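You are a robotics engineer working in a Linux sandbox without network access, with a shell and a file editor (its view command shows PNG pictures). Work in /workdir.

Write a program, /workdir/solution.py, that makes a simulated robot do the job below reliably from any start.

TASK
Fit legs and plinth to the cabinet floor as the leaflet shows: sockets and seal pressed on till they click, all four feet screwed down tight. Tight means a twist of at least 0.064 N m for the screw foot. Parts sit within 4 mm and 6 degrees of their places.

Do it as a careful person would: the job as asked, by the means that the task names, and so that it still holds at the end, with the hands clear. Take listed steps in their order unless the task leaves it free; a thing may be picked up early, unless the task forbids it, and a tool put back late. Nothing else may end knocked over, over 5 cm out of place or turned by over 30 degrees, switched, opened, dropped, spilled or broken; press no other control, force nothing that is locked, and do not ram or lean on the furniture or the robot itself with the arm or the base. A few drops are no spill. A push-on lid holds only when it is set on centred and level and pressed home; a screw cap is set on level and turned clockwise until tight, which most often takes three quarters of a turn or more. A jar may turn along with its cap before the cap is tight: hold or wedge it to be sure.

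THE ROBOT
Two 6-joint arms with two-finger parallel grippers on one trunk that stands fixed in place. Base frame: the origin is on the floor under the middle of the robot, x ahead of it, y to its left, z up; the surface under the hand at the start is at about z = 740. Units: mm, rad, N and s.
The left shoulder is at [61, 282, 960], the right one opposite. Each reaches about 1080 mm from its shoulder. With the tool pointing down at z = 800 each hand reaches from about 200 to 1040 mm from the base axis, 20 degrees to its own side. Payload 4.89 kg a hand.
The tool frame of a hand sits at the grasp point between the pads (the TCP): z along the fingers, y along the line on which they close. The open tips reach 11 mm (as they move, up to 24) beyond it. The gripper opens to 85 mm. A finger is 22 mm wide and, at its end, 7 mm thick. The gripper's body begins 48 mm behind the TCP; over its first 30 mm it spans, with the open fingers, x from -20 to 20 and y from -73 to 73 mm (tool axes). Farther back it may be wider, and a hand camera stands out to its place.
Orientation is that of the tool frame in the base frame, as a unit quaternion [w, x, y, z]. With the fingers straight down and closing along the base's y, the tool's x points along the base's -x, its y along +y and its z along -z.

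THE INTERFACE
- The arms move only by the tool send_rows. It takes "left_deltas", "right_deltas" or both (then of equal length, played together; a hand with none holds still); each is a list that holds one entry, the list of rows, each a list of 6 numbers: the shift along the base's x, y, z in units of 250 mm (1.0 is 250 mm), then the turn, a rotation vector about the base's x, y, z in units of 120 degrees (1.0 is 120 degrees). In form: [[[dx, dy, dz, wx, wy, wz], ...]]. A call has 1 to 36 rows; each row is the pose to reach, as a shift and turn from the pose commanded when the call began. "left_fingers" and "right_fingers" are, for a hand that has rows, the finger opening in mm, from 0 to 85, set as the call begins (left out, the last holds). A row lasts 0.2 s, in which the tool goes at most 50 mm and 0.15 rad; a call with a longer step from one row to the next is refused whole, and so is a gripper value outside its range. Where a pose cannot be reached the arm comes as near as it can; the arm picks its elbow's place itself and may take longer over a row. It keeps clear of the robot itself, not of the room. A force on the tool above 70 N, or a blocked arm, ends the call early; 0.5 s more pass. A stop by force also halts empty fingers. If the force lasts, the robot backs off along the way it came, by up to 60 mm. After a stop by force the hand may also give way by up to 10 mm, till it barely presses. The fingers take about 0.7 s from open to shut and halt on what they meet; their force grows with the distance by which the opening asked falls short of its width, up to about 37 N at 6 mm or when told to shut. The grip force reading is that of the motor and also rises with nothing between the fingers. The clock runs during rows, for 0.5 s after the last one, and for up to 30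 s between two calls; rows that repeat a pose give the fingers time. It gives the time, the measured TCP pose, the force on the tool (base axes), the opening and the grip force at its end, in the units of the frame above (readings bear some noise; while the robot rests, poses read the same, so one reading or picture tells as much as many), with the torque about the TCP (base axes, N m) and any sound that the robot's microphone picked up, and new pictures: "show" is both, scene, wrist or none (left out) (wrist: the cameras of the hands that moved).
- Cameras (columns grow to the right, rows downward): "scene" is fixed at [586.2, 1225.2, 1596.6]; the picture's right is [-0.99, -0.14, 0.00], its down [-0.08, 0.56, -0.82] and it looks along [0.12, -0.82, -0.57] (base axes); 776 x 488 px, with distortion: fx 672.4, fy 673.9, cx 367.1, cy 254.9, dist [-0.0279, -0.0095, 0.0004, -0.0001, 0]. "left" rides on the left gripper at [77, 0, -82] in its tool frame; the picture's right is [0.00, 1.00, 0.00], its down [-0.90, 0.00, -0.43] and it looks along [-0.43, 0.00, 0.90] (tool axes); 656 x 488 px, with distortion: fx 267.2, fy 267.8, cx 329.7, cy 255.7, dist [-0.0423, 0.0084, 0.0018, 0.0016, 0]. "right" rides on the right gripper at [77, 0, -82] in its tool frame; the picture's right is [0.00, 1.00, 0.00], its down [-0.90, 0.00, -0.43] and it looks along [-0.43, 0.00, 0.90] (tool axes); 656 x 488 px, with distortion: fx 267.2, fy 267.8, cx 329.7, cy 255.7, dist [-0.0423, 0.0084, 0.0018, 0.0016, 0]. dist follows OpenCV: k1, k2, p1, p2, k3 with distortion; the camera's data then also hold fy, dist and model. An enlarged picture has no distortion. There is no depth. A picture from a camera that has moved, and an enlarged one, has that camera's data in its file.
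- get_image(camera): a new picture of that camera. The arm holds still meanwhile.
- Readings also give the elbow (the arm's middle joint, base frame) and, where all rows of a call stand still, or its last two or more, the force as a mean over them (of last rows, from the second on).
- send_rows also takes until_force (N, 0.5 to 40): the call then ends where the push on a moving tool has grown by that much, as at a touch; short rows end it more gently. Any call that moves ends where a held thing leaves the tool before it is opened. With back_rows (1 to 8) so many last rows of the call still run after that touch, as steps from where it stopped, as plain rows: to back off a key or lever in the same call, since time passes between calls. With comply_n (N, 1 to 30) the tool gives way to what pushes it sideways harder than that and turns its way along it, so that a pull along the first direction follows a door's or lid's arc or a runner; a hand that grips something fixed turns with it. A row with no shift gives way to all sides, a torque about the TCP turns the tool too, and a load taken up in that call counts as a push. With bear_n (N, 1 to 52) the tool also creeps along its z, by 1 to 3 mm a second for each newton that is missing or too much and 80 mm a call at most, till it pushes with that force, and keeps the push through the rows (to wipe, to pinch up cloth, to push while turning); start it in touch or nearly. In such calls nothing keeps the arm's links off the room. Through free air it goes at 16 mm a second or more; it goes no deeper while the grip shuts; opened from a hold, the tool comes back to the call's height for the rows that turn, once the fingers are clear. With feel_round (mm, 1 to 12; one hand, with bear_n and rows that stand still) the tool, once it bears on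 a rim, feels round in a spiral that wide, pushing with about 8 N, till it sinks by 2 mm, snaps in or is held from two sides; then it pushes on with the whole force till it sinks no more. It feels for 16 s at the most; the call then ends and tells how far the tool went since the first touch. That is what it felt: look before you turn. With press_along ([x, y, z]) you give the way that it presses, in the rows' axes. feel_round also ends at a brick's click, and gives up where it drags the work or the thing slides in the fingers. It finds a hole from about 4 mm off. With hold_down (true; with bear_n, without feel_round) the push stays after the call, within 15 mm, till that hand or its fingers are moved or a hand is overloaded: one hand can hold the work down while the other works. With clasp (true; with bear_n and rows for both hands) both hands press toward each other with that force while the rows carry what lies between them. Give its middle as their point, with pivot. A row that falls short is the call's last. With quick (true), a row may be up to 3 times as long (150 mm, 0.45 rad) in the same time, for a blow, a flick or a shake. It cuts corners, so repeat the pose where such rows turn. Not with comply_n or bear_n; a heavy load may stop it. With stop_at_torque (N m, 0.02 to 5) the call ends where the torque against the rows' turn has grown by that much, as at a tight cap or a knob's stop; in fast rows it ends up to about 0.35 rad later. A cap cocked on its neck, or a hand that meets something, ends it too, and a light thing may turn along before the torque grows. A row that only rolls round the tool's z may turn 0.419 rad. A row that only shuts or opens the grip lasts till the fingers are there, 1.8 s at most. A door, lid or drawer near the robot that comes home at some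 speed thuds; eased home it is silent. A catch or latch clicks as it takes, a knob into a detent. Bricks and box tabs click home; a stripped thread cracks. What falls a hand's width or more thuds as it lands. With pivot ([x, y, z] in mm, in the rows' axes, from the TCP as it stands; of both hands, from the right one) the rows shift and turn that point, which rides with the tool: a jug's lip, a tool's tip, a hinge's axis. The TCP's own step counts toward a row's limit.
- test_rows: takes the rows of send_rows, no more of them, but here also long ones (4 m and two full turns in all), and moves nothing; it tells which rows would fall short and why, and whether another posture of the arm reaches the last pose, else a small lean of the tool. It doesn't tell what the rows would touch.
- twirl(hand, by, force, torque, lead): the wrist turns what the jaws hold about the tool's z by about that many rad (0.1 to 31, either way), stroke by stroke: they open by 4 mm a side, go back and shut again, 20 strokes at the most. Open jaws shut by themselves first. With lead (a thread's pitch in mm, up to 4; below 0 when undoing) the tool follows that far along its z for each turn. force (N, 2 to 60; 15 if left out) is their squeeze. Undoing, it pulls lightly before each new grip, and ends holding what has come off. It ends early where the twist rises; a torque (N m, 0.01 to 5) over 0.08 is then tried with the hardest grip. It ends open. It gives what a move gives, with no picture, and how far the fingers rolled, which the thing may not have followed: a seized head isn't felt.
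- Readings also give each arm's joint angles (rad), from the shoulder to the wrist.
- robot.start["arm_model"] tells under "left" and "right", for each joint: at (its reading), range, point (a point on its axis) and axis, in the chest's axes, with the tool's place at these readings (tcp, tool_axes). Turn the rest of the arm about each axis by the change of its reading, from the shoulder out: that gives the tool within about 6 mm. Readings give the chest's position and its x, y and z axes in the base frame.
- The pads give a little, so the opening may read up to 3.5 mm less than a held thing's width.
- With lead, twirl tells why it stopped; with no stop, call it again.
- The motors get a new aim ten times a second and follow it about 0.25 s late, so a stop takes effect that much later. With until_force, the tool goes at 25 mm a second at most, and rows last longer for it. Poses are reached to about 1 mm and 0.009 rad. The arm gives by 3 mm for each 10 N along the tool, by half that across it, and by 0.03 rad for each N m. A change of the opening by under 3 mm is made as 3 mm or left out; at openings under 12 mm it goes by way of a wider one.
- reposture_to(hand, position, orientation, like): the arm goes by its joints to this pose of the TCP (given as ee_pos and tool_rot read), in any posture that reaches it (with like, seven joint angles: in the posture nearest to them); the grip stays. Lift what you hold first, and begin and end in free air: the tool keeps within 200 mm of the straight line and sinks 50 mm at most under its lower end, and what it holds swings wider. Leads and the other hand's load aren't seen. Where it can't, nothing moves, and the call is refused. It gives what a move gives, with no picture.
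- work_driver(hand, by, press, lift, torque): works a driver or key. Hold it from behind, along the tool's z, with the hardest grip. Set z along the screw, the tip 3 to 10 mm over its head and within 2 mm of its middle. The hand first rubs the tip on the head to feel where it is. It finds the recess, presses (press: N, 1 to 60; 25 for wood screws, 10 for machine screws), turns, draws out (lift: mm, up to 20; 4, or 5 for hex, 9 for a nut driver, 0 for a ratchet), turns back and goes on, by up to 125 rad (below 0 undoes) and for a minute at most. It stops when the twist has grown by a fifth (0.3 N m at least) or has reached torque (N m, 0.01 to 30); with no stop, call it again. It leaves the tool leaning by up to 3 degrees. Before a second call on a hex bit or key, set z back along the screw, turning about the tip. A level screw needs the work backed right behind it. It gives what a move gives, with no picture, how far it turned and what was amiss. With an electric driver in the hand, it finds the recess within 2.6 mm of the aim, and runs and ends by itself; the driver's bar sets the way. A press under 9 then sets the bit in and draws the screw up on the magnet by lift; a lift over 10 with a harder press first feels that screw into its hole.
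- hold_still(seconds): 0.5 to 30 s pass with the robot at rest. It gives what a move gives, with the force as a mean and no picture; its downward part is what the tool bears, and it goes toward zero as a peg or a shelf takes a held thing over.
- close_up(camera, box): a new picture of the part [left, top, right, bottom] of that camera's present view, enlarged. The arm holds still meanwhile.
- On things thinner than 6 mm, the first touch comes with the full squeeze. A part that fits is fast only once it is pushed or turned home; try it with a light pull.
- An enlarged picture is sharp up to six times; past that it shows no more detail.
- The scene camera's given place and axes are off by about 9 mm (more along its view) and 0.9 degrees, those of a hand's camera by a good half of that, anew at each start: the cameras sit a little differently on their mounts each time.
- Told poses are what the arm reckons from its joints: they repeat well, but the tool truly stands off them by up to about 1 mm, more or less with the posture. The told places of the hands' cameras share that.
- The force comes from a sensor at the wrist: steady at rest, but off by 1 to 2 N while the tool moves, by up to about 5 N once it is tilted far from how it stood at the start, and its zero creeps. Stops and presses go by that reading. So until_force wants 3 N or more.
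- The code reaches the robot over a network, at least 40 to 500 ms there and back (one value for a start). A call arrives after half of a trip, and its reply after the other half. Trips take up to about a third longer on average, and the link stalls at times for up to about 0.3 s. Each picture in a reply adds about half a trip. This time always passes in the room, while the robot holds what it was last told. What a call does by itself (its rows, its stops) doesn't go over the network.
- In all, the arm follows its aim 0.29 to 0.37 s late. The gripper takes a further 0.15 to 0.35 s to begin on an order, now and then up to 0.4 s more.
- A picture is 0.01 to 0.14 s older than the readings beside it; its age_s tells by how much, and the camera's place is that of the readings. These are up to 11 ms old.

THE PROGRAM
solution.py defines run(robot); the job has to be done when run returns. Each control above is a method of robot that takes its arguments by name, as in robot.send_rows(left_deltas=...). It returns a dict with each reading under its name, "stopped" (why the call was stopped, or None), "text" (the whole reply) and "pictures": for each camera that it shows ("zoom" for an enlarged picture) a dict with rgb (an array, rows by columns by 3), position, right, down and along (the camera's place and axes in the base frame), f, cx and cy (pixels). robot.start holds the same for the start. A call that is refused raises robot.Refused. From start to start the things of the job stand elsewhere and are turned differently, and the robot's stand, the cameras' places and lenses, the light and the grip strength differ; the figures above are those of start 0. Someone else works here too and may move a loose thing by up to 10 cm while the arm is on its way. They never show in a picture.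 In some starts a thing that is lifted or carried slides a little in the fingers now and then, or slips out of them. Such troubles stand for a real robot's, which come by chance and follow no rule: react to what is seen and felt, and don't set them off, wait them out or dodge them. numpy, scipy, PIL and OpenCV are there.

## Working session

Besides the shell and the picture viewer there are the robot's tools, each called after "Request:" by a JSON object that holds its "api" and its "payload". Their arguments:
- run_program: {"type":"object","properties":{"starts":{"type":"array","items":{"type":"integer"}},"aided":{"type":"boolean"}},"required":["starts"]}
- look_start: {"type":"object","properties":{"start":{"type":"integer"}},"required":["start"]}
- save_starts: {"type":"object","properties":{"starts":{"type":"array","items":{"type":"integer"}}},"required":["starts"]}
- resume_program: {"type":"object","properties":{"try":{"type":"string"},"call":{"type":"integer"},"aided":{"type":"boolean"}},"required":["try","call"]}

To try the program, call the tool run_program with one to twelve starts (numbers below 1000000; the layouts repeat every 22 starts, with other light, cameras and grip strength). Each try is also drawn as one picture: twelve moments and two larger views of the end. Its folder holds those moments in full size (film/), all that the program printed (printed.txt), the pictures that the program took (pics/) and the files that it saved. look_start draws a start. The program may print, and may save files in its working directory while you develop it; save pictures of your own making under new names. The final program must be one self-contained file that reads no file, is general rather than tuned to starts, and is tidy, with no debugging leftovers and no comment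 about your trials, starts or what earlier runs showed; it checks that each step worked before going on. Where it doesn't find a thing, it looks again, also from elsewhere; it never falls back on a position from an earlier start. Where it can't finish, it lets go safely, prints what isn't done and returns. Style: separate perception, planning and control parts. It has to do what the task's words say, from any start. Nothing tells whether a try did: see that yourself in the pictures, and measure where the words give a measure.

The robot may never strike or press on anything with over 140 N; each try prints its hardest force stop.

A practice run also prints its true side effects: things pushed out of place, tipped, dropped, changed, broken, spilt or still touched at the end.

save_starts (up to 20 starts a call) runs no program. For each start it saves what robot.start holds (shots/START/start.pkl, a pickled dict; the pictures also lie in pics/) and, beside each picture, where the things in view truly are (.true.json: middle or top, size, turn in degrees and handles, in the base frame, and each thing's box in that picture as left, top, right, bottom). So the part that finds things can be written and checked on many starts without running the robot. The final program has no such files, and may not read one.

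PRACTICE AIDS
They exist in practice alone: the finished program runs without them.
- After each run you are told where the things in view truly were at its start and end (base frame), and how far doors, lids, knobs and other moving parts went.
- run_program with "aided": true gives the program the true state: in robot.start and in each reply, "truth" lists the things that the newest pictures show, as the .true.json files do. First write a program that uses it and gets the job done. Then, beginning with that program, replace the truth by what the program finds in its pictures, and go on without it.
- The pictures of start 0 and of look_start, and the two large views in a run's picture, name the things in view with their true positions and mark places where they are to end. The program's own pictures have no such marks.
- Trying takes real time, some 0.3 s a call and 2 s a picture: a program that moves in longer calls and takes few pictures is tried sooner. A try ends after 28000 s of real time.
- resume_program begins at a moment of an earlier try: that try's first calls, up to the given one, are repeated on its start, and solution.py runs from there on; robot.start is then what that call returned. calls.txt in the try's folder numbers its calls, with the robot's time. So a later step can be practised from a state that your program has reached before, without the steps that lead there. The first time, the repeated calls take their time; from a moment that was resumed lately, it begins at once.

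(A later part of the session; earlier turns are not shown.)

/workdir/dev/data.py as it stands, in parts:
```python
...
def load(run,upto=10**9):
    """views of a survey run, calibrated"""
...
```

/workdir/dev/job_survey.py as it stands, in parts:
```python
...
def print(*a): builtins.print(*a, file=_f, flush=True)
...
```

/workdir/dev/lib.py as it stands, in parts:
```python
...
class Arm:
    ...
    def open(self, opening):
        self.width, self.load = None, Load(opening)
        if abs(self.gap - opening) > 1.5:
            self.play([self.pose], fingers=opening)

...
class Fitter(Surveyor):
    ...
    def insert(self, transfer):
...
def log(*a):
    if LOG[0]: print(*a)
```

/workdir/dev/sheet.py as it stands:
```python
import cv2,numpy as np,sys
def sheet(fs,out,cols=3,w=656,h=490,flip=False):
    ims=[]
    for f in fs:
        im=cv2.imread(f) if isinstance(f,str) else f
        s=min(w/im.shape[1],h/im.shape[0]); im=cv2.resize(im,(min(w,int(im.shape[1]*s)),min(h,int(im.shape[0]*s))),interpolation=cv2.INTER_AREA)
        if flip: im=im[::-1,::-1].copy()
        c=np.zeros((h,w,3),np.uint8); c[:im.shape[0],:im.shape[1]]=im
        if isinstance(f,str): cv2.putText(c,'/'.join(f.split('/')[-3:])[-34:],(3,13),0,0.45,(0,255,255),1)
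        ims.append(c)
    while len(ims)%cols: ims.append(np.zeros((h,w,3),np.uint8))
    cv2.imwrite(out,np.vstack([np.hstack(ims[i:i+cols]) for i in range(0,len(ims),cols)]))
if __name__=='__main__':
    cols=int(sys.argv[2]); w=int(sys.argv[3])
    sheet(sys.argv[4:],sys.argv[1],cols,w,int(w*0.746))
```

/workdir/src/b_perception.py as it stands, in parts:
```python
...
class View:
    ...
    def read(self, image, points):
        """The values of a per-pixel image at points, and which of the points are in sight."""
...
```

```bash
cd /workdir; cat > /tmp/u1.py <<'E'
import sys; sys.path.insert(0,'/workdir/dev')
from data import *
for run in sys.argv[1:]:
    L=pickle.load(open(run+'/log.pkl','rb')); print('==',run)
    txt=open(run+'/dev.txt').read().splitlines()
    print([l for l in txt if l.startswith('calibrated')])
    i=[k for k,l in enumerate(txt) if l.startswith('plinth board')]
    if not i: continue
    for l in txt[i[0]:i[0]+14]:
        if 'host' in l or 'off seat' in l or 'in hand' in l: print('   ',l)
    last=None
    for n,(nm,k,r) in enumerate(L):
        T=r.get('truth',[])
        if nm!='close_up': continue
        fl=[t for t in T if 'floor' in t['name']]
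        if fl: last=fl[0]
        cl=[t for t in T if 'clip' in t['name'] and t['centre'][2]>805]
        b=[t for t in T if 'board' in t['name'] and t['centre'][2]>820]
        if n>len(L)-130 and (cl or b) and last:
            f=np.array(last['centre'])
            print(n,'floor',f[:2],last['yaw'],'| clips',[((np.array(t['centre'])-f)[:2].round(1).tolist(),t['yaw']) for t in cl],'board',[((np.array(t['centre'])-f).round(1).tolist(),t['yaw']) for t in b])
E
python3 /tmp/u1.py runs/018_start59 runs/018_start65 | cut -c1-220 | awk 'NR<70'
```

```text
== runs/018_start59
['calibrated right 5 [ -4.64  -3.12 -10.98] [796.82 -30.46 770.3 ]', 'calibrated left 5 [-0.43  4.68 -5.03] [796.22 -31.6  769.19]']
      host q 0.82/147 d[-1.   2.8  0.7] r[-0.1 -0.   1.4]
      host q 0.84/151 d[0.3 2.  0.8] r[-0.2  0.1  0.8]
      in hand q 0.74/206 d[-0.8 -0.   0.2] r[ 0.5  0.3 -0.3]
      in hand q 0.69/202 d[-1.2  1.2 -0.6] r[-1.  -0.2  0.2]
      off seat d[-1.7  3.9  1.6] r[ 0.6 -0.  -0.3]
== runs/018_start65
['calibrated right 5 [-6.96  0.78 -2.49] [794.45  70.27 768.24]', 'calibrated left 5 [1.62 5.29 0.23] [794.26  68.24 769.31]']
      host q 0.82/152 d[-0.8  1.4 -0.3] r[ 0.2  0.1 -0.8]
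      host q 0.83/145 d[-1.3  0.6 -0.3] r[ 0.2  0.1 -3.3]
      in hand q 0.87/70 d[-0.2 -0.3 -0.1] r[-0.3 -0.3 -0. ]
      in hand q 0.74/70 d[-0.1  0.6 -0.2] r[ 0.1  0.6 -0. ]
      off seat d[ 0.4 -1.1 -1. ] r[ 0.1 -1.9 -0.2]
```

```bash
cd /workdir; cat > /tmp/u2.py <<'E'
import sys; sys.path.insert(0,'/workdir/dev')
from data import *
for run in sys.argv[1:]:
    L=pickle.load(open(run+'/log.pkl','rb')); print('==',run)
    seen={}
    for n,(nm,k,r) in enumerate(L):
        for t in r.get('truth',[]):
            key=t['name']
            if any(w in key for w in('floor','clip','board','seal')) or 'tube' in key and t['centre'][0]>830 and t['centre'][2]>825:
                v=(key,tuple(np.round(t['centre'],0)),round(t['yaw']))
                if v not in seen and (t['centre'][2]>805 and t['centre'][2]<885 or 'floor' in key): seen[v]=1; print(n,nm,key,t['centre'],t['yaw'],t['tilt'])
E
python3 /tmp/u2.py runs/018_start59 runs/018_start65 | cut -c1-220 | awk 'NR<90'
```

```text
== runs/018_start59
0 start plinth board [795.0, -434.0, 813.0] 180.0 0
200 send_rows leg tube [849.0, 364.0, 850.0] -90.0 0
201 close_up leg tube [850.0, 364.0, 850.0] -90.0 0
202 send_rows leg tube [840.0, -91.0, 865.0] -90.0 1
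205 send_rows leg tube [839.0, -131.0, 865.0] -89.0 1
206 send_rows leg tube [839.0, -130.0, 865.0] -89.0 1
207 send_rows leg tube [840.0, -131.0, 858.0] -89.0 0
208 send_rows leg tube [839.0, -130.0, 857.0] -89.0 1
209 send_rows leg tube [839.0, -131.0, 857.0] -89.0 1
210 send_rows leg tube [839.0, -131.0, 828.0] -89.0 0
223 send_rows leg tube [942.0, 173.0, 847.0] 130.0 0
228 send_rows leg tube [839.0, 68.0, 864.0] 90.0 1
229 send_rows leg tube [839.0, 69.0, 864.0] 90.0 1
230 send_rows leg tube [840.0, 68.0, 857.0] 90.0 1
231 send_rows leg tube [840.0, 68.0, 856.0] 90.0 1
233 send_rows leg tube [839.0, 69.0, 828.0] 90.0 1
314 send_rows plinth clip [911.0, -288.0, 809.0] -1.0 0
324 send_rows leg tube [838.0, -131.0, 828.0] -90.0 0
324 send_rows plinth clip [851.0, -131.0, 818.0] -91.0 0
325 send_rows plinth clip [851.0, -131.0, 812.0] -88.0 0
339 send_rows plinth clip [820.0, 199.0, 809.0] -7.0 0
349 send_rows plinth clip [852.0, 68.0, 818.0] -90.0 1
350 send_rows plinth clip [851.0, 69.0, 812.0] -89.0 0
374 send_rows leg tube [839.0, -131.0, 828.0] -90.0 0
374 send_rows plinth clip [852.0, -130.0, 812.0] -88.0 0
384 twirl leg tube [839.0, -131.0, 828.0] -92.0 0
393 twirl plinth clip [852.0, 69.0, 812.0] -89.0 0
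431 twirl leg tube [840.0, 69.0, 828.0] 89.0 0
434 twirl leg tube [839.0, 69.0, 828.0] 88.0 0
437 twirl leg tube [839.0, -130.0, 828.0] -92.0 0
440 twirl leg tube [838.0, -130.0, 828.0] -92.0 0
440 twirl leg tube [840.0, 69.0, 828.0] 88.0 0
440 twirl plinth clip [853.0, 69.0, 812.0] -89.0 0
440 twirl plinth clip [851.0, -130.0, 812.0] -88.0 0
557 send_rows plinth board [795.0, -435.0, 813.0] -180.0 0
558 send_rows plinth board [795.0, -436.0, 858.0] -180.0 0
560 send_rows plinth board [913.0, -91.0, 855.0] -91.0 1
562 send_rows plinth board [891.0, -28.0, 855.0] -90.0 1
563 send_rows plinth board [891.0, -28.0, 854.0] -90.0 1
564 send_rows plinth board [891.0, -27.0, 847.0] -90.0 1
565 send_rows plinth board [891.0, -27.0, 846.0] -90.0 1
566 send_rows plinth board [891.0, -28.0, 847.0] -90.0 1
567 send_rows plinth clip [853.0, 70.0, 812.0] -89.0 0
567 send_rows plinth board [891.0, -27.0, 828.0] -90.0 1
568 send_rows plinth clip [852.0, 70.0, 812.0] -88.0 0
568 send_rows plinth board [890.0, -26.0, 827.0] -90.0 0
580 send_rows plinth seal [795.0, -386.0, 810.0] 0.0 0
590 send_rows plinth board [890.0, -27.0, 828.0] -90.0 0
590 send_rows plinth seal [905.0, -35.0, 881.0] 90.0 1
595 send_rows plinth board [891.0, -27.0, 827.0] -90.0 0
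595 send_rows plinth seal [905.0, -36.0, 881.0] 90.0 0
598 send_rows plinth board [891.0, -26.0, 828.0] -90.0 0
599 send_rows plinth board [891.0, -26.0, 827.0] -90.0 0
605 send_rows plinth seal [905.0, -36.0, 882.0] 90.0 0
617 send_rows plinth seal [904.0, -35.0, 881.0] 90.0 0
618 send_rows plinth clip [853.0, 70.0, 812.0] -88.0 0
== runs/018_start65
0 start plinth board [795.0, -334.0, 813.0] -180.0 0
196 send_rows leg tube [845.0, 288.0, 847.0] -145.0 0
198 send_rows leg tube [860.0, -51.0, 884.0] 178.0 1
201 send_rows leg tube [839.0, -30.0, 864.0] -179.0 0
203 send_rows leg tube [839.0, -31.0, 856.0] -179.0 0
204 send_rows leg tube [839.0, -30.0, 855.0] -179.0 1
206 send_rows leg tube [839.0, -30.0, 848.0] -179.0 1
207 send_rows leg tube [840.0, -29.0, 828.0] 179.0 1
209 send_rows leg tube [839.0, -29.0, 828.0] 179.0 0
221 send_rows leg tube [910.0, 279.0, 847.0] 132.0 0
223 send_rows leg tube [840.0, 129.0, 864.0] 88.0 0
224 close_up leg tube [840.0, 129.0, 864.0] 87.0 0
226 send_rows leg tube [841.0, 171.0, 864.0] 88.0 0
227 send_rows leg tube [840.0, 171.0, 865.0] 88.0 0
228 send_rows leg tube [840.0, 170.0, 856.0] 88.0 0
229 send_rows leg tube [839.0, 171.0, 856.0] 88.0 0
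231 send_rows leg tube [840.0, 171.0, 848.0] 88.0 0
232 send_rows leg tube [840.0, 171.0, 828.0] 89.0 1
319 send_rows plinth clip [943.0, -205.0, 809.0] -173.0 0
329 send_rows plinth clip [853.0, -30.0, 818.0] -91.0 1
330 send_rows leg tube [839.0, -29.0, 828.0] 180.0 0
330 send_rows plinth clip [852.0, -30.0, 812.0] -93.0 0
344 send_rows plinth clip [619.0, 187.0, 806.0] -169.0 23
354 send_rows plinth clip [853.0, 171.0, 819.0] -90.0 0
355 send_rows plinth clip [852.0, 171.0, 812.0] -91.0 0
379 send_rows leg tube [839.0, -30.0, 828.0] -180.0 1
380 send_rows leg tube [840.0, -30.0, 828.0] -180.0 0
389 twirl leg tube [839.0, 171.0, 828.0] 89.0 0
392 twirl leg tube [840.0, -30.0, 828.0] 180.0 0
395 twirl leg tube [840.0, -29.0, 828.0] 178.0 0
398 twirl leg tube [839.0, -30.0, 828.0] 178.0 0
```

```bash
cd /workdir; cat > /tmp/u3.py <<'E'
import sys; sys.path.insert(0,'/workdir/dev')
from data import *
import re
OFF={0:(0,0),1:(0,100),2:(0,200),3:(0,100),4:(0,0),5:(0,0),6:(50,200),7:(0,100),8:(0,100),9:(50,0),10:(50,150),11:(0,0),12:(0,100),13:(0,0),14:(0,100),15:(0,0),16:(0,100),17:(0,100),18:(0,100),19:(0,100),20:(0,0),21:(0,100)}
num=lambda s:[float(x) for x in re.findall(r'-?\d+\.?\d*',s)]
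for run in sorted(glob.glob('runs/01[4568]_start*')):
    if not os.path.exists(run+'/log.pkl') or not os.path.exists(run+'/dev.txt'): continue
    txt=open(run+'/dev.txt').read().splitlines()
    cal={l.split()[1]:num(l)[-3:] for l in txt if l.startswith('calibrated')}
    i=[k for k,l in enumerate(txt) if l.startswith('plinth board') and 'rest' not in l]
    if not i: continue
    side=txt[i[-1]].split(':')[1].split()[0]
    off=[l for l in txt[i[-1]:] if 'off seat' in l]
    if not off: continue
    hosts=[num(l.split('d[')[1]) for l in txt[i[-1]:i[-1]+4] if 'host' in l]
    L=pickle.load(open(run+'/log.pkl','rb'))
    B=[t['centre'] for _,_,r in L for t in r.get('truth',[]) if 'board' in t['name'] and 825<t['centre'][2]<830]
    S=[t['centre'] for _,_,r in L[-200:] for t in r.get('truth',[]) if 'socket' in t['name']]
    if not B: continue
    ox,oy=OFF[int(run.split('start')[-1])%22]; fy=-30+oy
    sy=np.mean([s[1]-fy-np.sign(s[1]-fy)*100 for s in S]) if S else np.nan
    o=num(off[0])
    print(run[5:],side,'true dy %.1f (floor moved %.1f)'%(np.mean([b[1] for b in B[1:4]])-fy,sy),' meas(scene) %.1f  meas(own) %.1f'%(o[1],o[1]+cal['left'][1]-cal[side][1]),'own-true floor %.1f'%(cal[side][1]-fy),'clips(own)',[(round(h[1]+cal['left'][1]-cal[side][1],1),h[5]) for h in hosts],'x %.1f'%(B[-1][0]-892-ox))
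E
python3 /tmp/u3.py
```

```text
015_start22 right true dy 1.0 (floor moved 134.6)  meas(scene) 0.8  meas(own) 1.3 own-true floor -0.9 clips(own) [(1.1, -0.7), (2.2, -1.2)] x 0.0
015_start23 right true dy -1.0 (floor moved 108.4)  meas(scene) -0.6  meas(own) -1.3 own-true floor -0.7 clips(own) [(0.7, -2.1), (0.3, -0.9)] x 0.0
015_start31 right true dy 2.0 (floor moved 160.2)  meas(scene) 1.3  meas(own) 0.5 own-true floor 0.7 clips(own) [(1.0, -0.8), (1.4, -0.4)] x -1.0
016_start44 right true dy 0.0 (floor moved 1.0)  meas(scene) 2.1  meas(own) 1.1 own-true floor -1.1 clips(own) [(1.2, -1.8), (1.6, -1.0)] x -2.0
016_start45 right true dy -1.0 (floor moved 0.1)  meas(scene) 0.4  meas(own) -0.4 own-true floor 0.4 clips(own) [(0.7, -0.8), (0.3, 0.4)] x 0.0
016_start47 right true dy 0.0 (floor moved 0.2)  meas(scene) 0.3  meas(own) 0.9 own-true floor -1.1 clips(own) [(0.5, -1.4), (1.8, 1.7)] x -2.0
016_start49 right true dy 0.0 (floor moved -0.1)  meas(scene) -0.1  meas(own) 0.3 own-true floor -0.8 clips(own) [(0.1, -1.2), (1.1, 0.6)] x -2.0
016_start51 right true dy 3.0 (floor moved 0.6)  meas(scene) 2.8  meas(own) 2.2 own-true floor 1.6 clips(own) [(1.6, 0.5), (1.3, -3.7)] x 0.0
016_start53 right true dy 1.0 (floor moved -5.8)  meas(scene) 2.1  meas(own) 1.0 own-true floor 1.4 clips(own) [(1.6, -0.0), (1.0, -1.8)] x -1.0
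018_start56 right true dy 2.0 (floor moved 0.3)  meas(scene) 1.3  meas(own) 2.0 own-true floor -0.3 clips(own) [(1.2, -0.2), (1.3, 2.3)] x 1.0
018_start57 right true dy 0.0 (floor moved 0.1)  meas(scene) -0.6  meas(own) -0.1 own-true floor -1.4 clips(own) [(1.1, -2.4), (1.1, 0.3)] x -2.0
018_start58 right true dy -1.0 (floor moved -0.2)  meas(scene) -0.7  meas(own) -0.9 own-true floor 0.3 clips(own) [(0.4, -1.9), (-0.1, -0.7)] x 2.0
018_start59 right true dy 4.0 (floor moved -0.2)  meas(scene) 3.9  meas(own) 2.8 own-true floor -0.5 clips(own) [(1.7, 1.4), (0.9, 0.8)] x -1.0
018_start60 right true dy 0.0 (floor moved -0.4)  meas(scene) 0.5  meas(own) 0.5 own-true floor -0.4 clips(own) [(0.6, 0.7), (0.1, -0.7)] x 2.0
018_start62 right true dy 1.0 (floor moved 0.2)  meas(scene) 0.7  meas(own) 0.5 own-true floor -0.1 clips(own) [(0.4, -0.4), (0.6, 1.4)] x 2.0
018_start63 right true dy -2.0 (floor moved -0.7)  meas(scene) -1.4  meas(own) -2.0 own-true floor -0.8 clips(own) [(-0.4, -0.5), (-0.3, -0.4)] x 0.0
018_start64 right true dy -0.7 (floor moved 0.2)  meas(scene) 0.3  meas(own) 1.0 own-true floor -1.0 clips(own) [(1.0, -1.9), (0.4, -1.6)] x -3.0
018_start65 right true dy -3.0 (floor moved 0.0)  meas(scene) -1.1  meas(own) -3.1 own-true floor 0.3 clips(own) [(-0.6, -0.8), (-1.4, -3.3)] x 1.0
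018_start66 right true dy 1.0 (floor moved -0.4)  meas(scene) 0.6  meas(own) 0.9 own-true floor -0.5 clips(own) [(1.0, -0.7), (0.3, -0.3)] x -1.0
018_start68 left true dy -1.0 (floor moved 0.2)  meas(scene) 0.9  meas(own) 0.9 own-true floor -0.2 clips(own) [(0.0, -1.7), (0.6, 2.3)] x -2.0
```

```bash
cd /workdir; python3 dev/sheet.py /tmp/s.png 3 600 runs/018_start59/s079*.jpg runs/018_start59/s083*.jpg runs/018_start59/s084*.jpg runs/018_start59/s088*.jpg runs/018_start65/s0*_look_board.jpg
```

```text
(no output)
```

View /tmp/s.png

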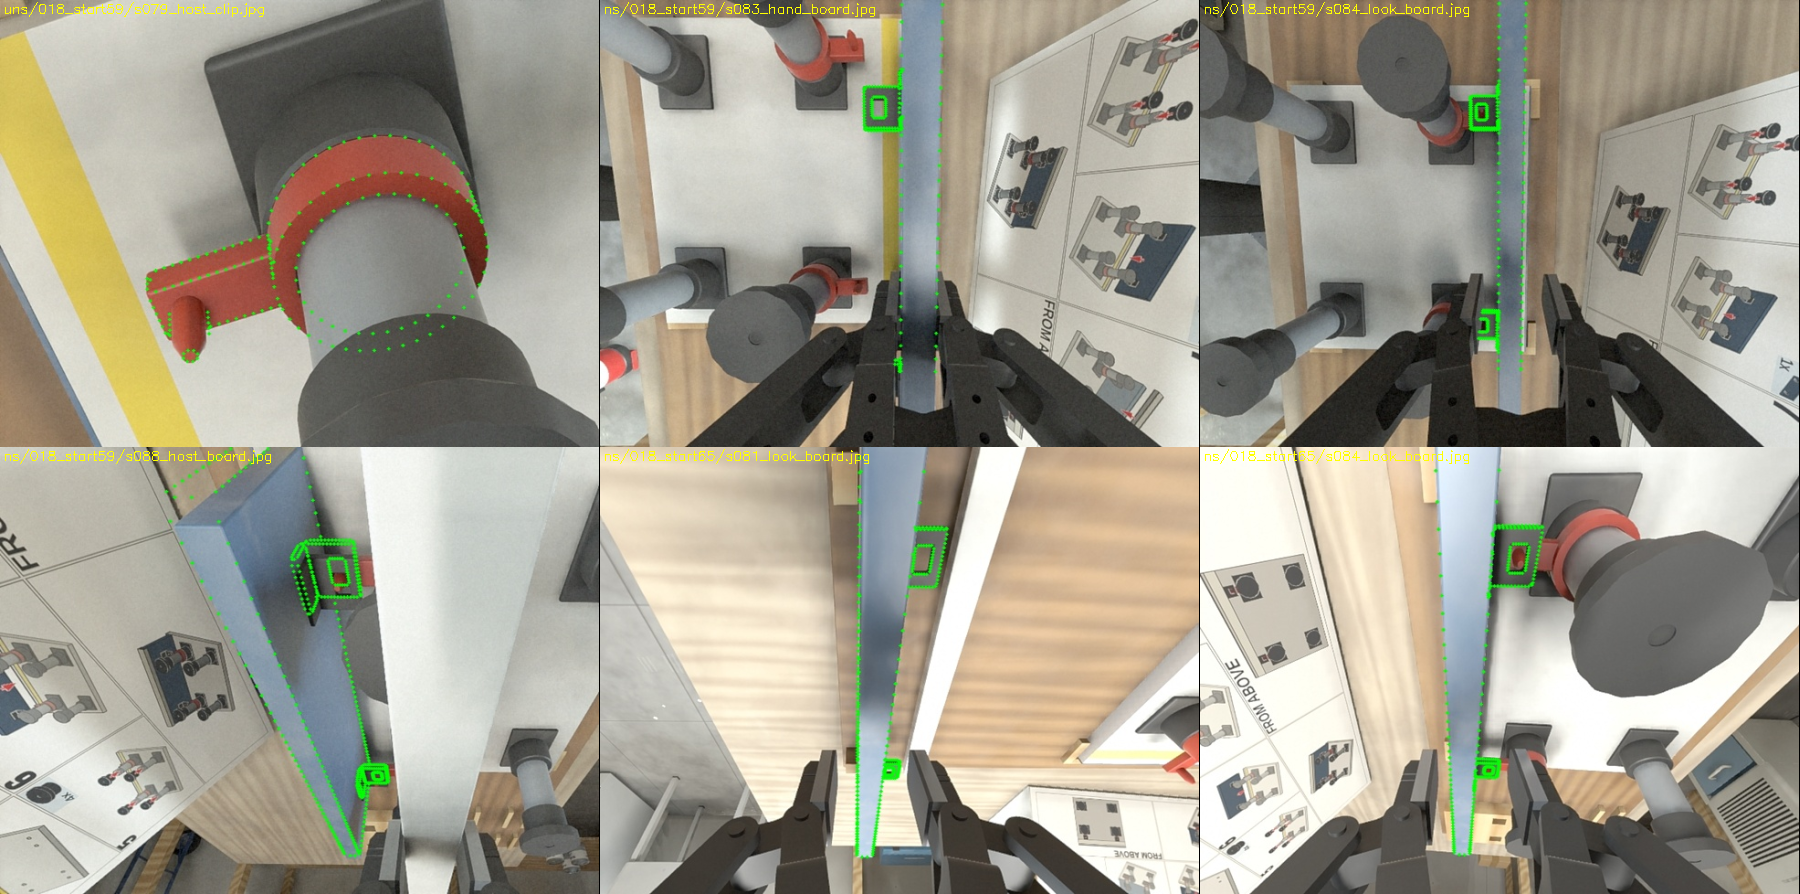

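```bash
cd /workdir; cat > /tmp/u4.py <<'E'
import sys; sys.path.insert(0,'/workdir/dev')
from data import *
for run in sys.argv[1:]:
    L=pickle.load(open(run+'/log.pkl','rb')); print('==',run); last={}
    i0=max(n for n,(nm,k,r) in enumerate(L) if nm=='twirl')
    for n,(nm,k,r) in enumerate(L):
        if n<i0: continue
        s=''
        for t in r.get('truth',[]):
            if any(w in t['name'] for w in('board','seal')) and 820<t['centre'][2]<900 and t['centre'][0]>870 or 'clip' in t['name']:
                key=t['name']+('L' if 'clip' in t['name'] and t['centre'][1]>np.mean([u['centre'][1] for u in r['truth'] if 'socket' in u['name']] or [0]) else '')
                v=(t['centre'],t['yaw'],t['tilt'])
                if last.get(key)!=v: s+=f" {key[7:]} {t['centre']} {t['yaw']} t{t['tilt']}"
                last[key]=v
        if s: print(n,nm,{a:b for a,b in k.items() if 'deltas' not in a and a not in('box','press_along')},s)
    txt=open(run+'/dev.txt').read().splitlines()
    i=[k for k,l in enumerate(txt) if l.startswith('plinth board') and 'rest' not in l]
    print('\n'.join(l[:110] for l in txt[i[-1]:] if '!' not in l)); print([l for l in txt if l.startswith('calibrated')])
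E
python3 /tmp/u4.py runs/018_start64 runs/018_start58 | cut -c1-200
```

```text
== runs/018_start64
586 twirl {'hand': 'left', 'by': 6.3, 'force': 25, 'torque': 0.25, 'lead': 3.0}  clipL [852.0, 69.0, 812.0] -92.0 t0 clip [851.0, -130.0, 812.0] -92.0 t0
613 send_rows {}  board [930.0, -110.0, 851.0] -90.0 t2
615 send_rows {'until_force': 10}  board [889.0, -29.0, 853.0] -91.0 t1
616 send_rows {}  board [889.0, -29.0, 851.0] -91.0 t1
617 send_rows {'until_force': 10}  board [889.0, -29.0, 845.0] -91.0 t1
618 send_rows {}  board [889.0, -29.0, 844.0] -91.0 t1
620 send_rows {'until_force': 4}  clip [850.0, -130.0, 812.0] -93.0 t0 board [889.0, -30.0, 828.0] -90.0 t0
621 send_rows {'bear_n': 8.0, 'feel_round': 3}  clipL [853.0, 70.0, 812.0] -90.0 t0 clip [850.0, -130.0, 812.0] -90.0 t0 board [890.0, -31.0, 828.0] -91.0 t0
623 send_rows {}  clip [850.0, -129.0, 812.0] -89.0 t0 board [890.0, -30.0, 827.0] -91.0 t0
624 send_rows {}  clipL [853.0, 70.0, 812.0] -89.0 t0 clip [850.0, -129.0, 812.0] -88.0 t0
625 send_rows {}  board [890.0, -29.0, 828.0] -91.0 t0
627 send_rows {'bear_n': 8.0}  board [889.0, -30.0, 827.0] -91.0 t0
628 send_rows {}  board [890.0, -30.0, 828.0] -91.0 t0
632 send_rows {}  clip [850.0, -129.0, 812.0] -87.0 t0 board [890.0, -29.0, 828.0] -91.0 t0
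633 send_rows {'bear_n': 8.0, 'feel_round': 3}  clipL [851.0, 70.0, 812.0] -89.0 t1 clip [850.0, -129.0, 812.0] -88.0 t0 board [888.0, -30.0, 827.0] -90.0 t1
635 send_rows {}  clipL [851.0, 71.0, 812.0] -88.0 t1 clip [850.0, -129.0, 812.0] -86.0 t0 board [888.0, -29.0, 827.0] -90.0 t1
637 send_rows {}  clip [849.0, -129.0, 812.0] -86.0 t0
639 send_rows {'right_fingers': 34.0}  clipL [851.0, 71.0, 812.0] -87.0 t0 clip [850.0, -129.0, 812.0] -86.0 t0 board [889.0, -29.0, 827.0] -90.0 t0
658 send_rows {'until_force': 10}  seal [903.0, -28.0, 898.0] 90.0 t1
659 send_rows {}  seal [904.0, -29.0, 896.0] 90.0 t2
660 send_rows {}  seal [904.0, -29.0, 897.0] 90.0 t2
661 send_rows {'until_force': 4}  board [890.0, -28.0, 828.0] -90.0 t1 seal [905.0, -28.0, 883.0] 90.0 t1
662 send_rows {'bear_n': 16.0}  seal [905.0, -28.0, 882.0] 90.0 t1
663 send_rows {'bear_n': 24.5}  seal [905.0, -28.0, 881.0] 90.0 t1
675 send_rows {'right_fingers': 41.0}  board [889.0, -28.0, 827.0] -90.0 t0 seal [903.0, -28.0, 881.0] 90.0 t0
plinth board 0 [1818 s]: right from [ 795. -435.  813.] tilt 20 cost 2.1 
  host q 0.81/148 d[-2.2  0.3  0.7] r[-0.2 -0.  -1.9]
  host q 0.83/157 d[-0.8 -0.3  0.7] r[-0.2  0.1 -1.6]
  inspect q 0.70/289 d[-0.4 -1.1  0.4] r[-0.5 -0.2  0. ]
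  at grasp [-0.1  0.3 -0.2]
  lifted 16.0 [-2.   0.8 -4.3]
  in hand q 0.87/120 d[-0.4  0.1 -0.2] r[1.  0.4 0.3]
  in hand q 0.80/122 d[-1.1 -0.4  0.6] r[-0.9 -2.7 -0.4]
  touch h 4.8 [-0.2 -0.2] [ 0.4 -0.1  2.5]
  feel h 3.8 [ 0.6 -1.5] [ 0.1 -0.4  7.6]
  unloaded h 4.2 [0.7 0.4] [ 0.6 -0.2  0.5]
  wiggle h 4.0 [0.2 0.2] [2.2 1.2 6.8]
  unloaded h 4.1 [0.7 0.4] [ 0.1 -0.1  0.6]
  feel h 3.7 [-1.2  0. ] [ 1.4 -0.4  7.5]
  unloaded h 3.7 [-1.6  1.7] [ 6.9 -0.6  2.1]
  inspect q 0.73/317 d[ 0.2 -0.3 -2.1] r[ 0.4  0.8 -0.3]
  off seat d[-2.6  0.3  1.4] r[ 0.3  0.3 -0.4]
plinth seal 0 [1956 s]: right from [ 794. -386.  766.] tilt 30 cost 2.4 
  inspect q 0.86/143 d[0.1 0.4 1.1] r[-0.1 -0.1 -0.1]
  at grasp [-0.6  0.2 -0.8]
  lifted 23.2 [-2.6  1.  -0.8]
  in hand q 0.72/98 d[ 0.1 -0.3  0.3] r[-0.3  0.1  0.1]
  in hand q 0.88/96 d[0.1 1.5 0. ] r[ 0.3 -0.1 -0.2]
  host q 0.62/238 d[-2.5  1.7  0.4] r[ 0.1  0.  -0.3]
  touch h 3.3 [0.9 0.2] [-0.2  0.1  0.7]
    16 N h 3.0 [-0.4  0.1 12.4]
    24 N h 2.0 [-1.7  0.  21.5]
  press h 2.0 [1.3 0.3] [-1.7  0.  21.5]
  unloaded h 2.0 [0.9 0.4] [1.4 0.8 0.4]
  off seat d[-2.5  1.5  0. ] r[ 0.   0.  -0.3]
['calibrated right 5 [ 5.17  5.64 -5.23] [794.87 -30.96 770.26]', 'calibrated left 5 [-1.94 -2.01  0.04] [794.37 -30.28 769.06]']
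== runs/018_start58
579 twirl {'hand': 'left', 'by': 6.3, 'force': 25, 'torque': 0.25, 'lead': 3.0}  clip [852.0, -31.0, 812.0] -91.0 t0 clipL [854.0, 169.0, 812.0] -92.0 t0
605 send_rows {}  board [891.0, 31.0, 855.0] -90.0 t4
607 send_rows {'until_force': 10}  board [890.0, 69.0, 854.0] -91.0 t4
608 send_rows {}  board [890.0, 69.0, 855.0] -91.0 t4
609 send_rows {'until_force': 10}  board [891.0, 69.0, 847.0] -91.0 t4
610 send_rows {}  board [890.0, 69.0, 846.0] -90.0 t4
612 send_rows {'until_force': 4}  clip [852.0, -31.0, 812.0] -92.0 t2 clipL [854.0, 169.0, 812.0] -92.0 t2 board [891.0, 69.0, 827.0] -91.0 t4
613 send_rows {'right_fingers': 34.0}  clip [853.0, -31.0, 812.0] -92.0 t0 clipL [855.0, 169.0, 812.0] -92.0 t0 board [893.0, 69.0, 827.0] -91.0 t1
635 send_rows {'until_force': 10}  seal [907.0, 67.0, 896.0] -91.0 t0
636 send_rows {}  seal [908.0, 67.0, 896.0] -91.0 t1
638 send_rows {'until_force': 4}  clip [853.0, -31.0, 812.0] -91.0 t0 board [894.0, 69.0, 827.0] -90.0 t0 seal [908.0, 67.0, 891.0] -90.0 t1
639 send_rows {'bear_n': 16.0}  board [894.0, 67.0, 827.0] -90.0 t0 seal [907.0, 67.0, 881.0] -90.0 t0
647 send_rows {'left_fingers': 41.0}  seal [908.0, 67.0, 881.0] -90.0 t0
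plinth board 0 [1570 s]: right from [ 795. -334.  813.] tilt 20 cost 7.7 
  host q 0.84/157 d[-0.3  0.6  0.4] r[-0.1 -0.  -1.9]
  host q 0.84/155 d[-1.4  0.1  0.4] r[-0.1 -0.  -0.7]
  inspect q 0.84/261 d[-0.5 -0.1  0.4] r[-0.  -0.   0.1]
  at grasp [ 0.3 -0.9 -0.2]
  lifted 16.1 [-0.3  0.5 -3.2]
  in hand q 0.84/90 d[ 0.5 -0.8  0.1] r[-0.4  0.   0.2]
  in hand q 0.66/90 d[-1.   0.4  0.3] r[ 0.4  0.1 -0.2]
  touch h -0.3 [ 0.1 -0.3] [ 0.5 -0.3  3. ]
  inspect q 0.72/505 d[ 2.1 -0.1  1.4] r[-0.2  3.2  0.2]
  off seat d[ 0.4 -0.7  1.9] r[-0.2 -0.8 -0.3]
plinth seal 0 [1625 s]: left from [ 794. -285.  766.] tilt 40 cost 4.4 
  inspect q 0.83/146 d[-0.1 -0.2  0.6] r[ 0.1  0.2 -0.4]
  at grasp [-0.  0.  0.]
  lifted 23.2 [ 1.5 -2.  -0.9]
  in hand q 0.66/110 d[ 0.  -0.4 -0.7] r[ 0.   0.1 -0. ]
  in hand q 0.83/115 d[-0.3  0.7 -0.6] r[ 0.1 -0.3  0.3]
  host q 0.68/295 d[ 1.5 -1.3 -0.6] r[ 0.1 -0.3 -0.6]
  touch h 12.7 [-0.2  0.1] [ 0.1  0.2 -0.2]
    16 N h 2.9 [-0.5 -0.2  9.3]
  press h 2.9 [-0.3  0.2] [-0.5 -0.2  9.3]
  unloaded h 2.9 [-0.4  0.2] [0.6 0.  1.2]
  off seat d[ 1.2 -1.5  0. ] r[ 0.   0.  -0.6]
['calibrated right 5 [-2.32 -3.38 -0.37] [794.14  70.31 769.33]', 'calibrated left 5 [ 2.72 -2.3  11.28] [794.87  70.07 768.43]']
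```

```bash
cd /workdir; for r in runs/01[4568]_start*; do [ -f $r/dev.txt ] && awk -v r=${r#runs/} '/^(leg|plinth|screw)/{cur=$0} /TROUBLE/{print r, "|", substr(cur,1,70), "|", $0}' $r/dev.txt; done | cut -c1-200
```

```text
014_start22 | leg socket 0 [40 s]: right from [678. 181. 771.] tilt 0 cost 0.0  | TROUBLE the leg socket did not stay where it was put
014_start22 | leg socket 0 [40 s]: right from [678. 181. 771.] tilt 0 cost 0.0  | TROUBLE no way is found to bring a leg socket to its place
014_start22 | leg socket 0 [40 s]: right from [678. 181. 771.] tilt 0 cost 0.0  | TROUBLE no way is found to bring a leg socket to its place
014_start22 | leg socket 0 [40 s]: right from [678. 181. 771.] tilt 0 cost 0.0  | TROUBLE no way is found to bring a leg socket to its place
014_start22 | leg socket 0 [40 s]: right from [678. 181. 771.] tilt 0 cost 0.0  | TROUBLE no way is found to bring a leg socket to its place
014_start22 | leg socket 0 [40 s]: right from [678. 181. 771.] tilt 0 cost 0.0  | TROUBLE no way is found to bring a leg socket to its place
014_start23 | leg tube 0 [41 s]: right from [641. 286. 801.] tilt 10 cost 0.1  | TROUBLE the leg tube does not go in
014_start24 | plinth clip 1 [520 s]: left from [675. 400. 764.] tilt 0 cost 3.7  | TROUBLE no free way for the right arm
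014_start24 | plinth clip 1 [520 s]: left from [675. 400. 764.] tilt 0 cost 3.7  | TROUBLE no free way for the right arm
014_start24 | plinth clip 1 [520 s]: left from [675. 400. 764.] tilt 0 cost 3.7  | TROUBLE no free way for the right arm
014_start24 | plinth clip 1 [520 s]: left from [675. 400. 764.] tilt 0 cost 3.7  | TROUBLE no free way for the right arm
014_start24 | plinth clip 1 [520 s]: left from [675. 400. 764.] tilt 0 cost 3.7  | TROUBLE no free way for the right arm
014_start31 | leg socket 3 [233 s]: left from [663. 406. 760.] tilt 0 cost 0.2  | TROUBLE a plinth clip has moved
014_start31 | leg socket 3 [240 s]: left from [663. 406. 760.] tilt 0 cost 0.2  | TROUBLE a plinth clip has moved
014_start31 | leg socket 3 [262 s]: left from [663. 406. 760.] tilt 0 cost 0.2  | TROUBLE a plinth clip has moved
014_start31 | leg socket 3 [286 s]: left from [663. 406. 760.] tilt 0 cost 0.2  | TROUBLE a plinth clip has moved
014_start31 | leg socket 3 [310 s]: left from [663. 406. 760.] tilt 0 cost 0.2  | TROUBLE a plinth clip has moved
014_start31 | leg socket 3 [334 s]: left from [663. 406. 760.] tilt 0 cost 0.2  | TROUBLE a plinth clip has moved
015_start22 | leg socket 0 [73 s]: right from [678. 181. 770.] tilt 0 cost 0.0  | TROUBLE the leg socket is not where it was thought to be 110.3
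015_start28 | plinth board 0 [769 s]: left from [725. 171. 829.] tilt 40 cost 2.1  | TROUBLE the left arm was stopped on its way 808.9
015_start28 | plinth board 0 [769 s]: left from [725. 171. 829.] tilt 40 cost 2.1  | TROUBLE no plinth board is to be found 882.0
015_start28 | plinth board 0 [769 s]: left from [725. 171. 829.] tilt 40 cost 2.1  | TROUBLE no plinth board is to be found 938.2
015_start28 | plinth board 0 [769 s]: left from [725. 171. 829.] tilt 40 cost 2.1  | TROUBLE no plinth board is to be found 995.3
015_start28 | plinth board 0 [769 s]: left from [725. 171. 829.] tilt 40 cost 2.1  | TROUBLE no plinth board is to be found 1051.7
015_start28 | plinth board 0 [769 s]: left from [725. 171. 829.] tilt 40 cost 2.1  | TROUBLE no plinth board is to be found 1108.1
015_start28 | plinth board 0 [769 s]: left from [725. 171. 829.] tilt 40 cost 2.1  | TROUBLE no plinth board is to be found 1167.2
015_start28 | plinth board 0 [769 s]: left from [725. 171. 829.] tilt 40 cost 2.1  | TROUBLE no plinth board is to be found 1224.0
015_start28 | plinth board 0 [769 s]: left from [725. 171. 829.] tilt 40 cost 2.1  | TROUBLE no plinth board is to be found 1280.8
015_start28 | plinth board 0 [769 s]: left from [725. 171. 829.] tilt 40 cost 2.1  | TROUBLE no plinth board is to be found 1337.6
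015_start28 | plinth board 0 [769 s]: left from [725. 171. 829.] tilt 40 cost 2.1  | TROUBLE no plinth board is to be found 1393.8
015_start28 | plinth board 0 [769 s]: left from [725. 171. 829.] tilt 40 cost 2.1  | TROUBLE no plinth board is to be found 1450.0
015_start28 | plinth board 0 [769 s]: left from [725. 171. 829.] tilt 40 cost 2.1  | TROUBLE no plinth board is to be found 1505.0
016_start44 | plinth clip 1 [622 s]: right from [ 947. -316.  764.] tilt 20 cost 6.8 | TROUBLE the plinth clip has slid too far in the fingers 656.3
016_start44 | plinth seal 0 [1522 s]: right from [ 794. -386.  766.] tilt 30 cost 2. | TROUBLE no way is found to bring a plinth seal to its place 1588.5
016_start44 | plinth seal 0 [1522 s]: right from [ 794. -386.  766.] tilt 30 cost 2. | TROUBLE no plinth seal is to be found 1656.5
016_start44 | plinth seal 0 [1522 s]: right from [ 794. -386.  766.] tilt 30 cost 2. | TROUBLE no plinth seal is to be found 1708.3
016_start44 | plinth seal 0 [1522 s]: right from [ 794. -386.  766.] tilt 30 cost 2. | TROUBLE no plinth seal is to be found 1760.3
016_start44 | plinth seal 0 [1522 s]: right from [ 794. -386.  766.] tilt 30 cost 2. | TROUBLE no plinth seal is to be found 1812.9
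016_start44 | plinth seal 0 [1522 s]: right from [ 794. -386.  766.] tilt 30 cost 2. | TROUBLE no plinth seal is to be found 1865.0
016_start44 | plinth seal 0 [1522 s]: right from [ 794. -386.  766.] tilt 30 cost 2. | TROUBLE no plinth seal is to be found 1916.9
016_start44 | plinth seal 0 [1522 s]: right from [ 794. -386.  766.] tilt 30 cost 2. | TROUBLE no plinth seal is to be found 1969.6
016_start44 | plinth seal 0 [1522 s]: right from [ 794. -386.  766.] tilt 30 cost 2. | TROUBLE no plinth seal is to be found 2021.1
016_start44 | plinth seal 0 [1522 s]: right from [ 794. -386.  766.] tilt 30 cost 2. | TROUBLE no plinth seal is to be found 2073.0
016_start44 | plinth seal 0 [1522 s]: right from [ 794. -386.  766.] tilt 30 cost 2. | TROUBLE no plinth seal is to be found 2125.7
016_start44 | plinth seal 0 [1522 s]: right from [ 794. -386.  766.] tilt 30 cost 2. | TROUBLE no plinth seal is to be found 2177.1
016_start44 | plinth seal 0 [1522 s]: right from [ 794. -386.  766.] tilt 30 cost 2. | TROUBLE no plinth seal is to be found 2229.3
016_start47 | plinth clip 0 [642 s]: left from [778. 278. 764.] tilt 10 cost 3.7  | TROUBLE the plinth clip is not where it was thought to be 662.3
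016_start48 | screw foot 0 [835 s]: right from [ 691. -238.  769.] tilt 0 cost 0.0  | TROUBLE the screw foot is not where it was thought to be 854.4
016_start48 | plinth board 0 [1574 s]: right from [ 796. -434.  813.] tilt 20 cost 1 | TROUBLE the right hand has lost what it held 1607.9
016_start48 | plinth board 0 [1676 s]: right from [ 884. -355.  813.] tilt 20 cost 1 | TROUBLE the right arm was stopped on its way 1749.6
016_start48 | plinth board 0 [1836 s]: right from [781. -24. 827.] tilt 20 cost 1.2  | TROUBLE the hand did not get hold of the plinth board 1899.7
016_start48 | plinth board 0 [1969 s]: right from [781. -24. 827.] tilt 20 cost 1.2  | TROUBLE the hand did not get hold of the plinth board 2033.2
016_start48 | plinth board 0 [2102 s]: right from [781. -24. 827.] tilt 20 cost 1.2  | TROUBLE the hand did not get hold of the plinth board 2162.8
016_start48 | plinth board 0 [2231 s]: right from [780. -24. 828.] tilt 20 cost 1.2  | TROUBLE the hand did not get hold of the plinth board 2292.7
016_start48 | plinth board 0 [2362 s]: right from [781. -24. 827.] tilt 20 cost 1.2  | TROUBLE the hand did not get hold of the plinth board 2422.0
016_start48 | plinth board 0 [2489 s]: right from [781. -24. 828.] tilt 20 cost 1.2  | TROUBLE the hand did not get hold of the plinth board 2550.7
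016_start48 | plinth board 0 [2622 s]: right from [780. -24. 828.] tilt 20 cost 1.2  | TROUBLE the hand did not get hold of the plinth board 2684.4
016_start48 | plinth board 0 [2754 s]: right from [781. -24. 828.] tilt 20 cost 1.2  | TROUBLE the hand did not get hold of the plinth board 2814.4
016_start48 | plinth board 0 [2882 s]: right from [781. -24. 827.] tilt 20 cost 1.2  | TROUBLE the hand did not get hold of the plinth board 2942.9
016_start48 | plinth board 0 [3013 s]: right from [781. -24. 827.] tilt 20 cost 1.2  | TROUBLE the hand did not get hold of the plinth board 3075.3
016_start48 | plinth board 0 [3143 s]: right from [781. -24. 828.] tilt 20 cost 1.2  | TROUBLE the hand did not get hold of the plinth board 3204.3
016_start48 | plinth board 0 [3273 s]: right from [781. -24. 827.] tilt 20 cost 1.2  | TROUBLE the hand did not get hold of the plinth board 3332.8
016_start49 | leg tube 3 [608 s]: left from [675. 190. 769.] tilt 50 cost 5.0  | TROUBLE the leg tube is not where it was thought to be 624.4
016_start53 | plinth seal 0 [1579 s]: right from [954. -30. 871.] tilt 60 cost 7.9  | TROUBLE the right arm was stopped on its way 1602.2
016_start53 | plinth seal 0 [1579 s]: right from [954. -30. 871.] tilt 60 cost 7.9  | TROUBLE no plinth seal is to be found 1670.7
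016_start53 | plinth seal 0 [1579 s]: right from [954. -30. 871.] tilt 60 cost 7.9  | TROUBLE no plinth seal is to be found 1721.5
016_start53 | plinth seal 0 [1579 s]: right from [954. -30. 871.] tilt 60 cost 7.9  | TROUBLE no plinth seal is to be found 1770.8
016_start53 | plinth seal 0 [1579 s]: right from [954. -30. 871.] tilt 60 cost 7.9  | TROUBLE no plinth seal is to be found 1820.8
016_start53 | plinth seal 0 [1579 s]: right from [954. -30. 871.] tilt 60 cost 7.9  | TROUBLE no plinth seal is to be found 1871.4
016_start53 | plinth seal 0 [1579 s]: right from [954. -30. 871.] tilt 60 cost 7.9  | TROUBLE no plinth seal is to be found 1920.4
016_start53 | plinth seal 0 [1579 s]: right from [954. -30. 871.] tilt 60 cost 7.9  | TROUBLE no plinth seal is to be found 1970.3
016_start53 | plinth seal 0 [1579 s]: right from [954. -30. 871.] tilt 60 cost 7.9  | TROUBLE no plinth seal is to be found 2020.8
016_start53 | plinth seal 0 [1579 s]: right from [954. -30. 871.] tilt 60 cost 7.9  | TROUBLE no plinth seal is to be found 2069.9
016_start53 | plinth seal 0 [1579 s]: right from [954. -30. 871.] tilt 60 cost 7.9  | TROUBLE no plinth seal is to be found 2119.8
016_start53 | plinth seal 0 [1579 s]: right from [954. -30. 871.] tilt 60 cost 7.9  | TROUBLE no plinth seal is to be found 2170.2
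016_start53 | plinth seal 0 [1579 s]: right from [954. -30. 871.] tilt 60 cost 7.9  | TROUBLE no plinth seal is to be found 2219.2
016_start54 | leg socket 0 [180 s]: left from [892.  20. 772.] tilt 10 cost 0.8  | TROUBLE the leg socket has slid too far in the fingers 212.9
016_start54 | leg socket 0 [180 s]: left from [892.  20. 772.] tilt 10 cost 0.8  | TROUBLE no leg socket is to be found 303.7
016_start54 | leg socket 0 [180 s]: left from [892.  20. 772.] tilt 10 cost 0.8  | TROUBLE no leg socket is to be found 362.4
016_start54 | leg socket 0 [180 s]: left from [892.  20. 772.] tilt 10 cost 0.8  | TROUBLE no leg socket is to be found 421.8
016_start54 | leg socket 0 [180 s]: left from [892.  20. 772.] tilt 10 cost 0.8  | TROUBLE no leg socket is to be found 480.5
016_start54 | leg socket 0 [180 s]: left from [892.  20. 772.] tilt 10 cost 0.8  | TROUBLE no leg socket is to be found 538.7
016_start54 | leg socket 0 [180 s]: left from [892.  20. 772.] tilt 10 cost 0.8  | TROUBLE no leg socket is to be found 597.7
016_start54 | leg socket 0 [180 s]: left from [892.  20. 772.] tilt 10 cost 0.8  | TROUBLE no leg socket is to be found 656.4
016_start54 | leg socket 0 [180 s]: left from [892.  20. 772.] tilt 10 cost 0.8  | TROUBLE no leg socket is to be found 715.2
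016_start54 | leg socket 0 [180 s]: left from [892.  20. 772.] tilt 10 cost 0.8  | TROUBLE no leg socket is to be found 775.1
016_start54 | leg socket 0 [180 s]: left from [892.  20. 772.] tilt 10 cost 0.8  | TROUBLE no leg socket is to be found 833.1
016_start54 | leg socket 0 [180 s]: left from [892.  20. 772.] tilt 10 cost 0.8  | TROUBLE no leg socket is to be found 892.0
016_start54 | leg socket 0 [180 s]: left from [892.  20. 772.] tilt 10 cost 0.8  | TROUBLE no leg socket is to be found 951.0
018_start56 | leg tube 0 [346 s]: left from [848. 466. 804.] tilt 10 cost 0.1  | TROUBLE the leg tube did not come up with the hand 385.3
018_start56 | leg tube 3 [594 s]: left from [724. 289. 768.] tilt 50 cost 4.7  | TROUBLE the left hand has lost what it held 631.9
018_start56 | plinth seal 0 [1697 s]: left from [ 793. -285.  766.] tilt 30 cost 4.2 | TROUBLE the left hand has lost what it held 1730.0
018_start56 | plinth seal 0 [1758 s]: left from [ 831. -259.  759.] tilt 40 cost 6.4 | TROUBLE the hand did not get hold of the plinth seal 1785.5
018_start56 | plinth seal 0 [1814 s]: left from [ 817. -259.  759.] tilt 40 cost 5.7 | TROUBLE the hand did not get hold of the plinth seal 1841.2
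018_start56 | plinth seal 0 [1869 s]: left from [ 809. -259.  759.] tilt 30 cost 5.3 | TROUBLE the hand did not get hold of the plinth seal 1895.2
018_start56 | plinth seal 0 [1922 s]: left from [ 810. -259.  759.] tilt 30 cost 5.3 | TROUBLE the hand did not get hold of the plinth seal 1947.7
018_start56 | plinth seal 0 [1974 s]: left from [ 764. -260.  759.] tilt 30 cost 3.6 | TROUBLE the hand did not get hold of the plinth seal 2000.2
018_start56 | plinth seal 0 [2027 s]: left from [ 764. -260.  759.] tilt 30 cost 3.6 | TROUBLE the hand did not get hold of the plinth seal 2052.8
018_start61 | leg tube 3 [576 s]: left from [1017.  428.  754.] tilt 105 cost 13.6 r | TROUBLE the left hand has lost what it held 613.2
018_start61 | leg tube 3 [576 s]: left from [1017.  428.  754.] tilt 105 cost 13.6 r | TROUBLE no leg tube is to be found 710.5
018_start61 | leg tube 3 [576 s]: left from [1017.  428.  754.] tilt 105 cost 13.6 r | TROUBLE no leg tube is to be found 791.5
018_start61 | leg tube 3 [576 s]: left from [1017.  428.  754.] tilt 105 cost 13.6 r | TROUBLE no leg tube is to be found 879.8
018_start61 | leg tube 3 [576 s]: left from [1017.  428.  754.] tilt 105 cost 13.6 r | TROUBLE no leg tube is to be found 960.0
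018_start61 | leg tube 3 [576 s]: left from [1017.  428.  754.] tilt 105 cost 13.6 r | TROUBLE no leg tube is to be found 1038.6
018_start61 | leg tube 3 [576 s]: left from [1017.  428.  754.] tilt 105 cost 13.6 r | TROUBLE no leg tube is to be found 1122.9
018_start62 | plinth clip 1 [708 s]: right from [ 901. -179.  763.] tilt 0 cost 9.8  | TROUBLE the hand did not get hold of the plinth clip 756.5
018_start64 | leg socket 0 [97 s]: right from [670. 270. 773.] tilt 10 cost 0.9  | TROUBLE the leg socket is not where it was thought to be 145.2
018_start66 | leg socket 1 [165 s]: left from [773. 308. 773.] tilt 0 cost 0.0  | TROUBLE the leg socket is not where it was thought to be 183.8
018_start68 | leg tube 2 [389 s]: left from [1023.  411.  755.] tilt 105 cost 12.5 r | TROUBLE the left hand has lost what it held 415.5
```

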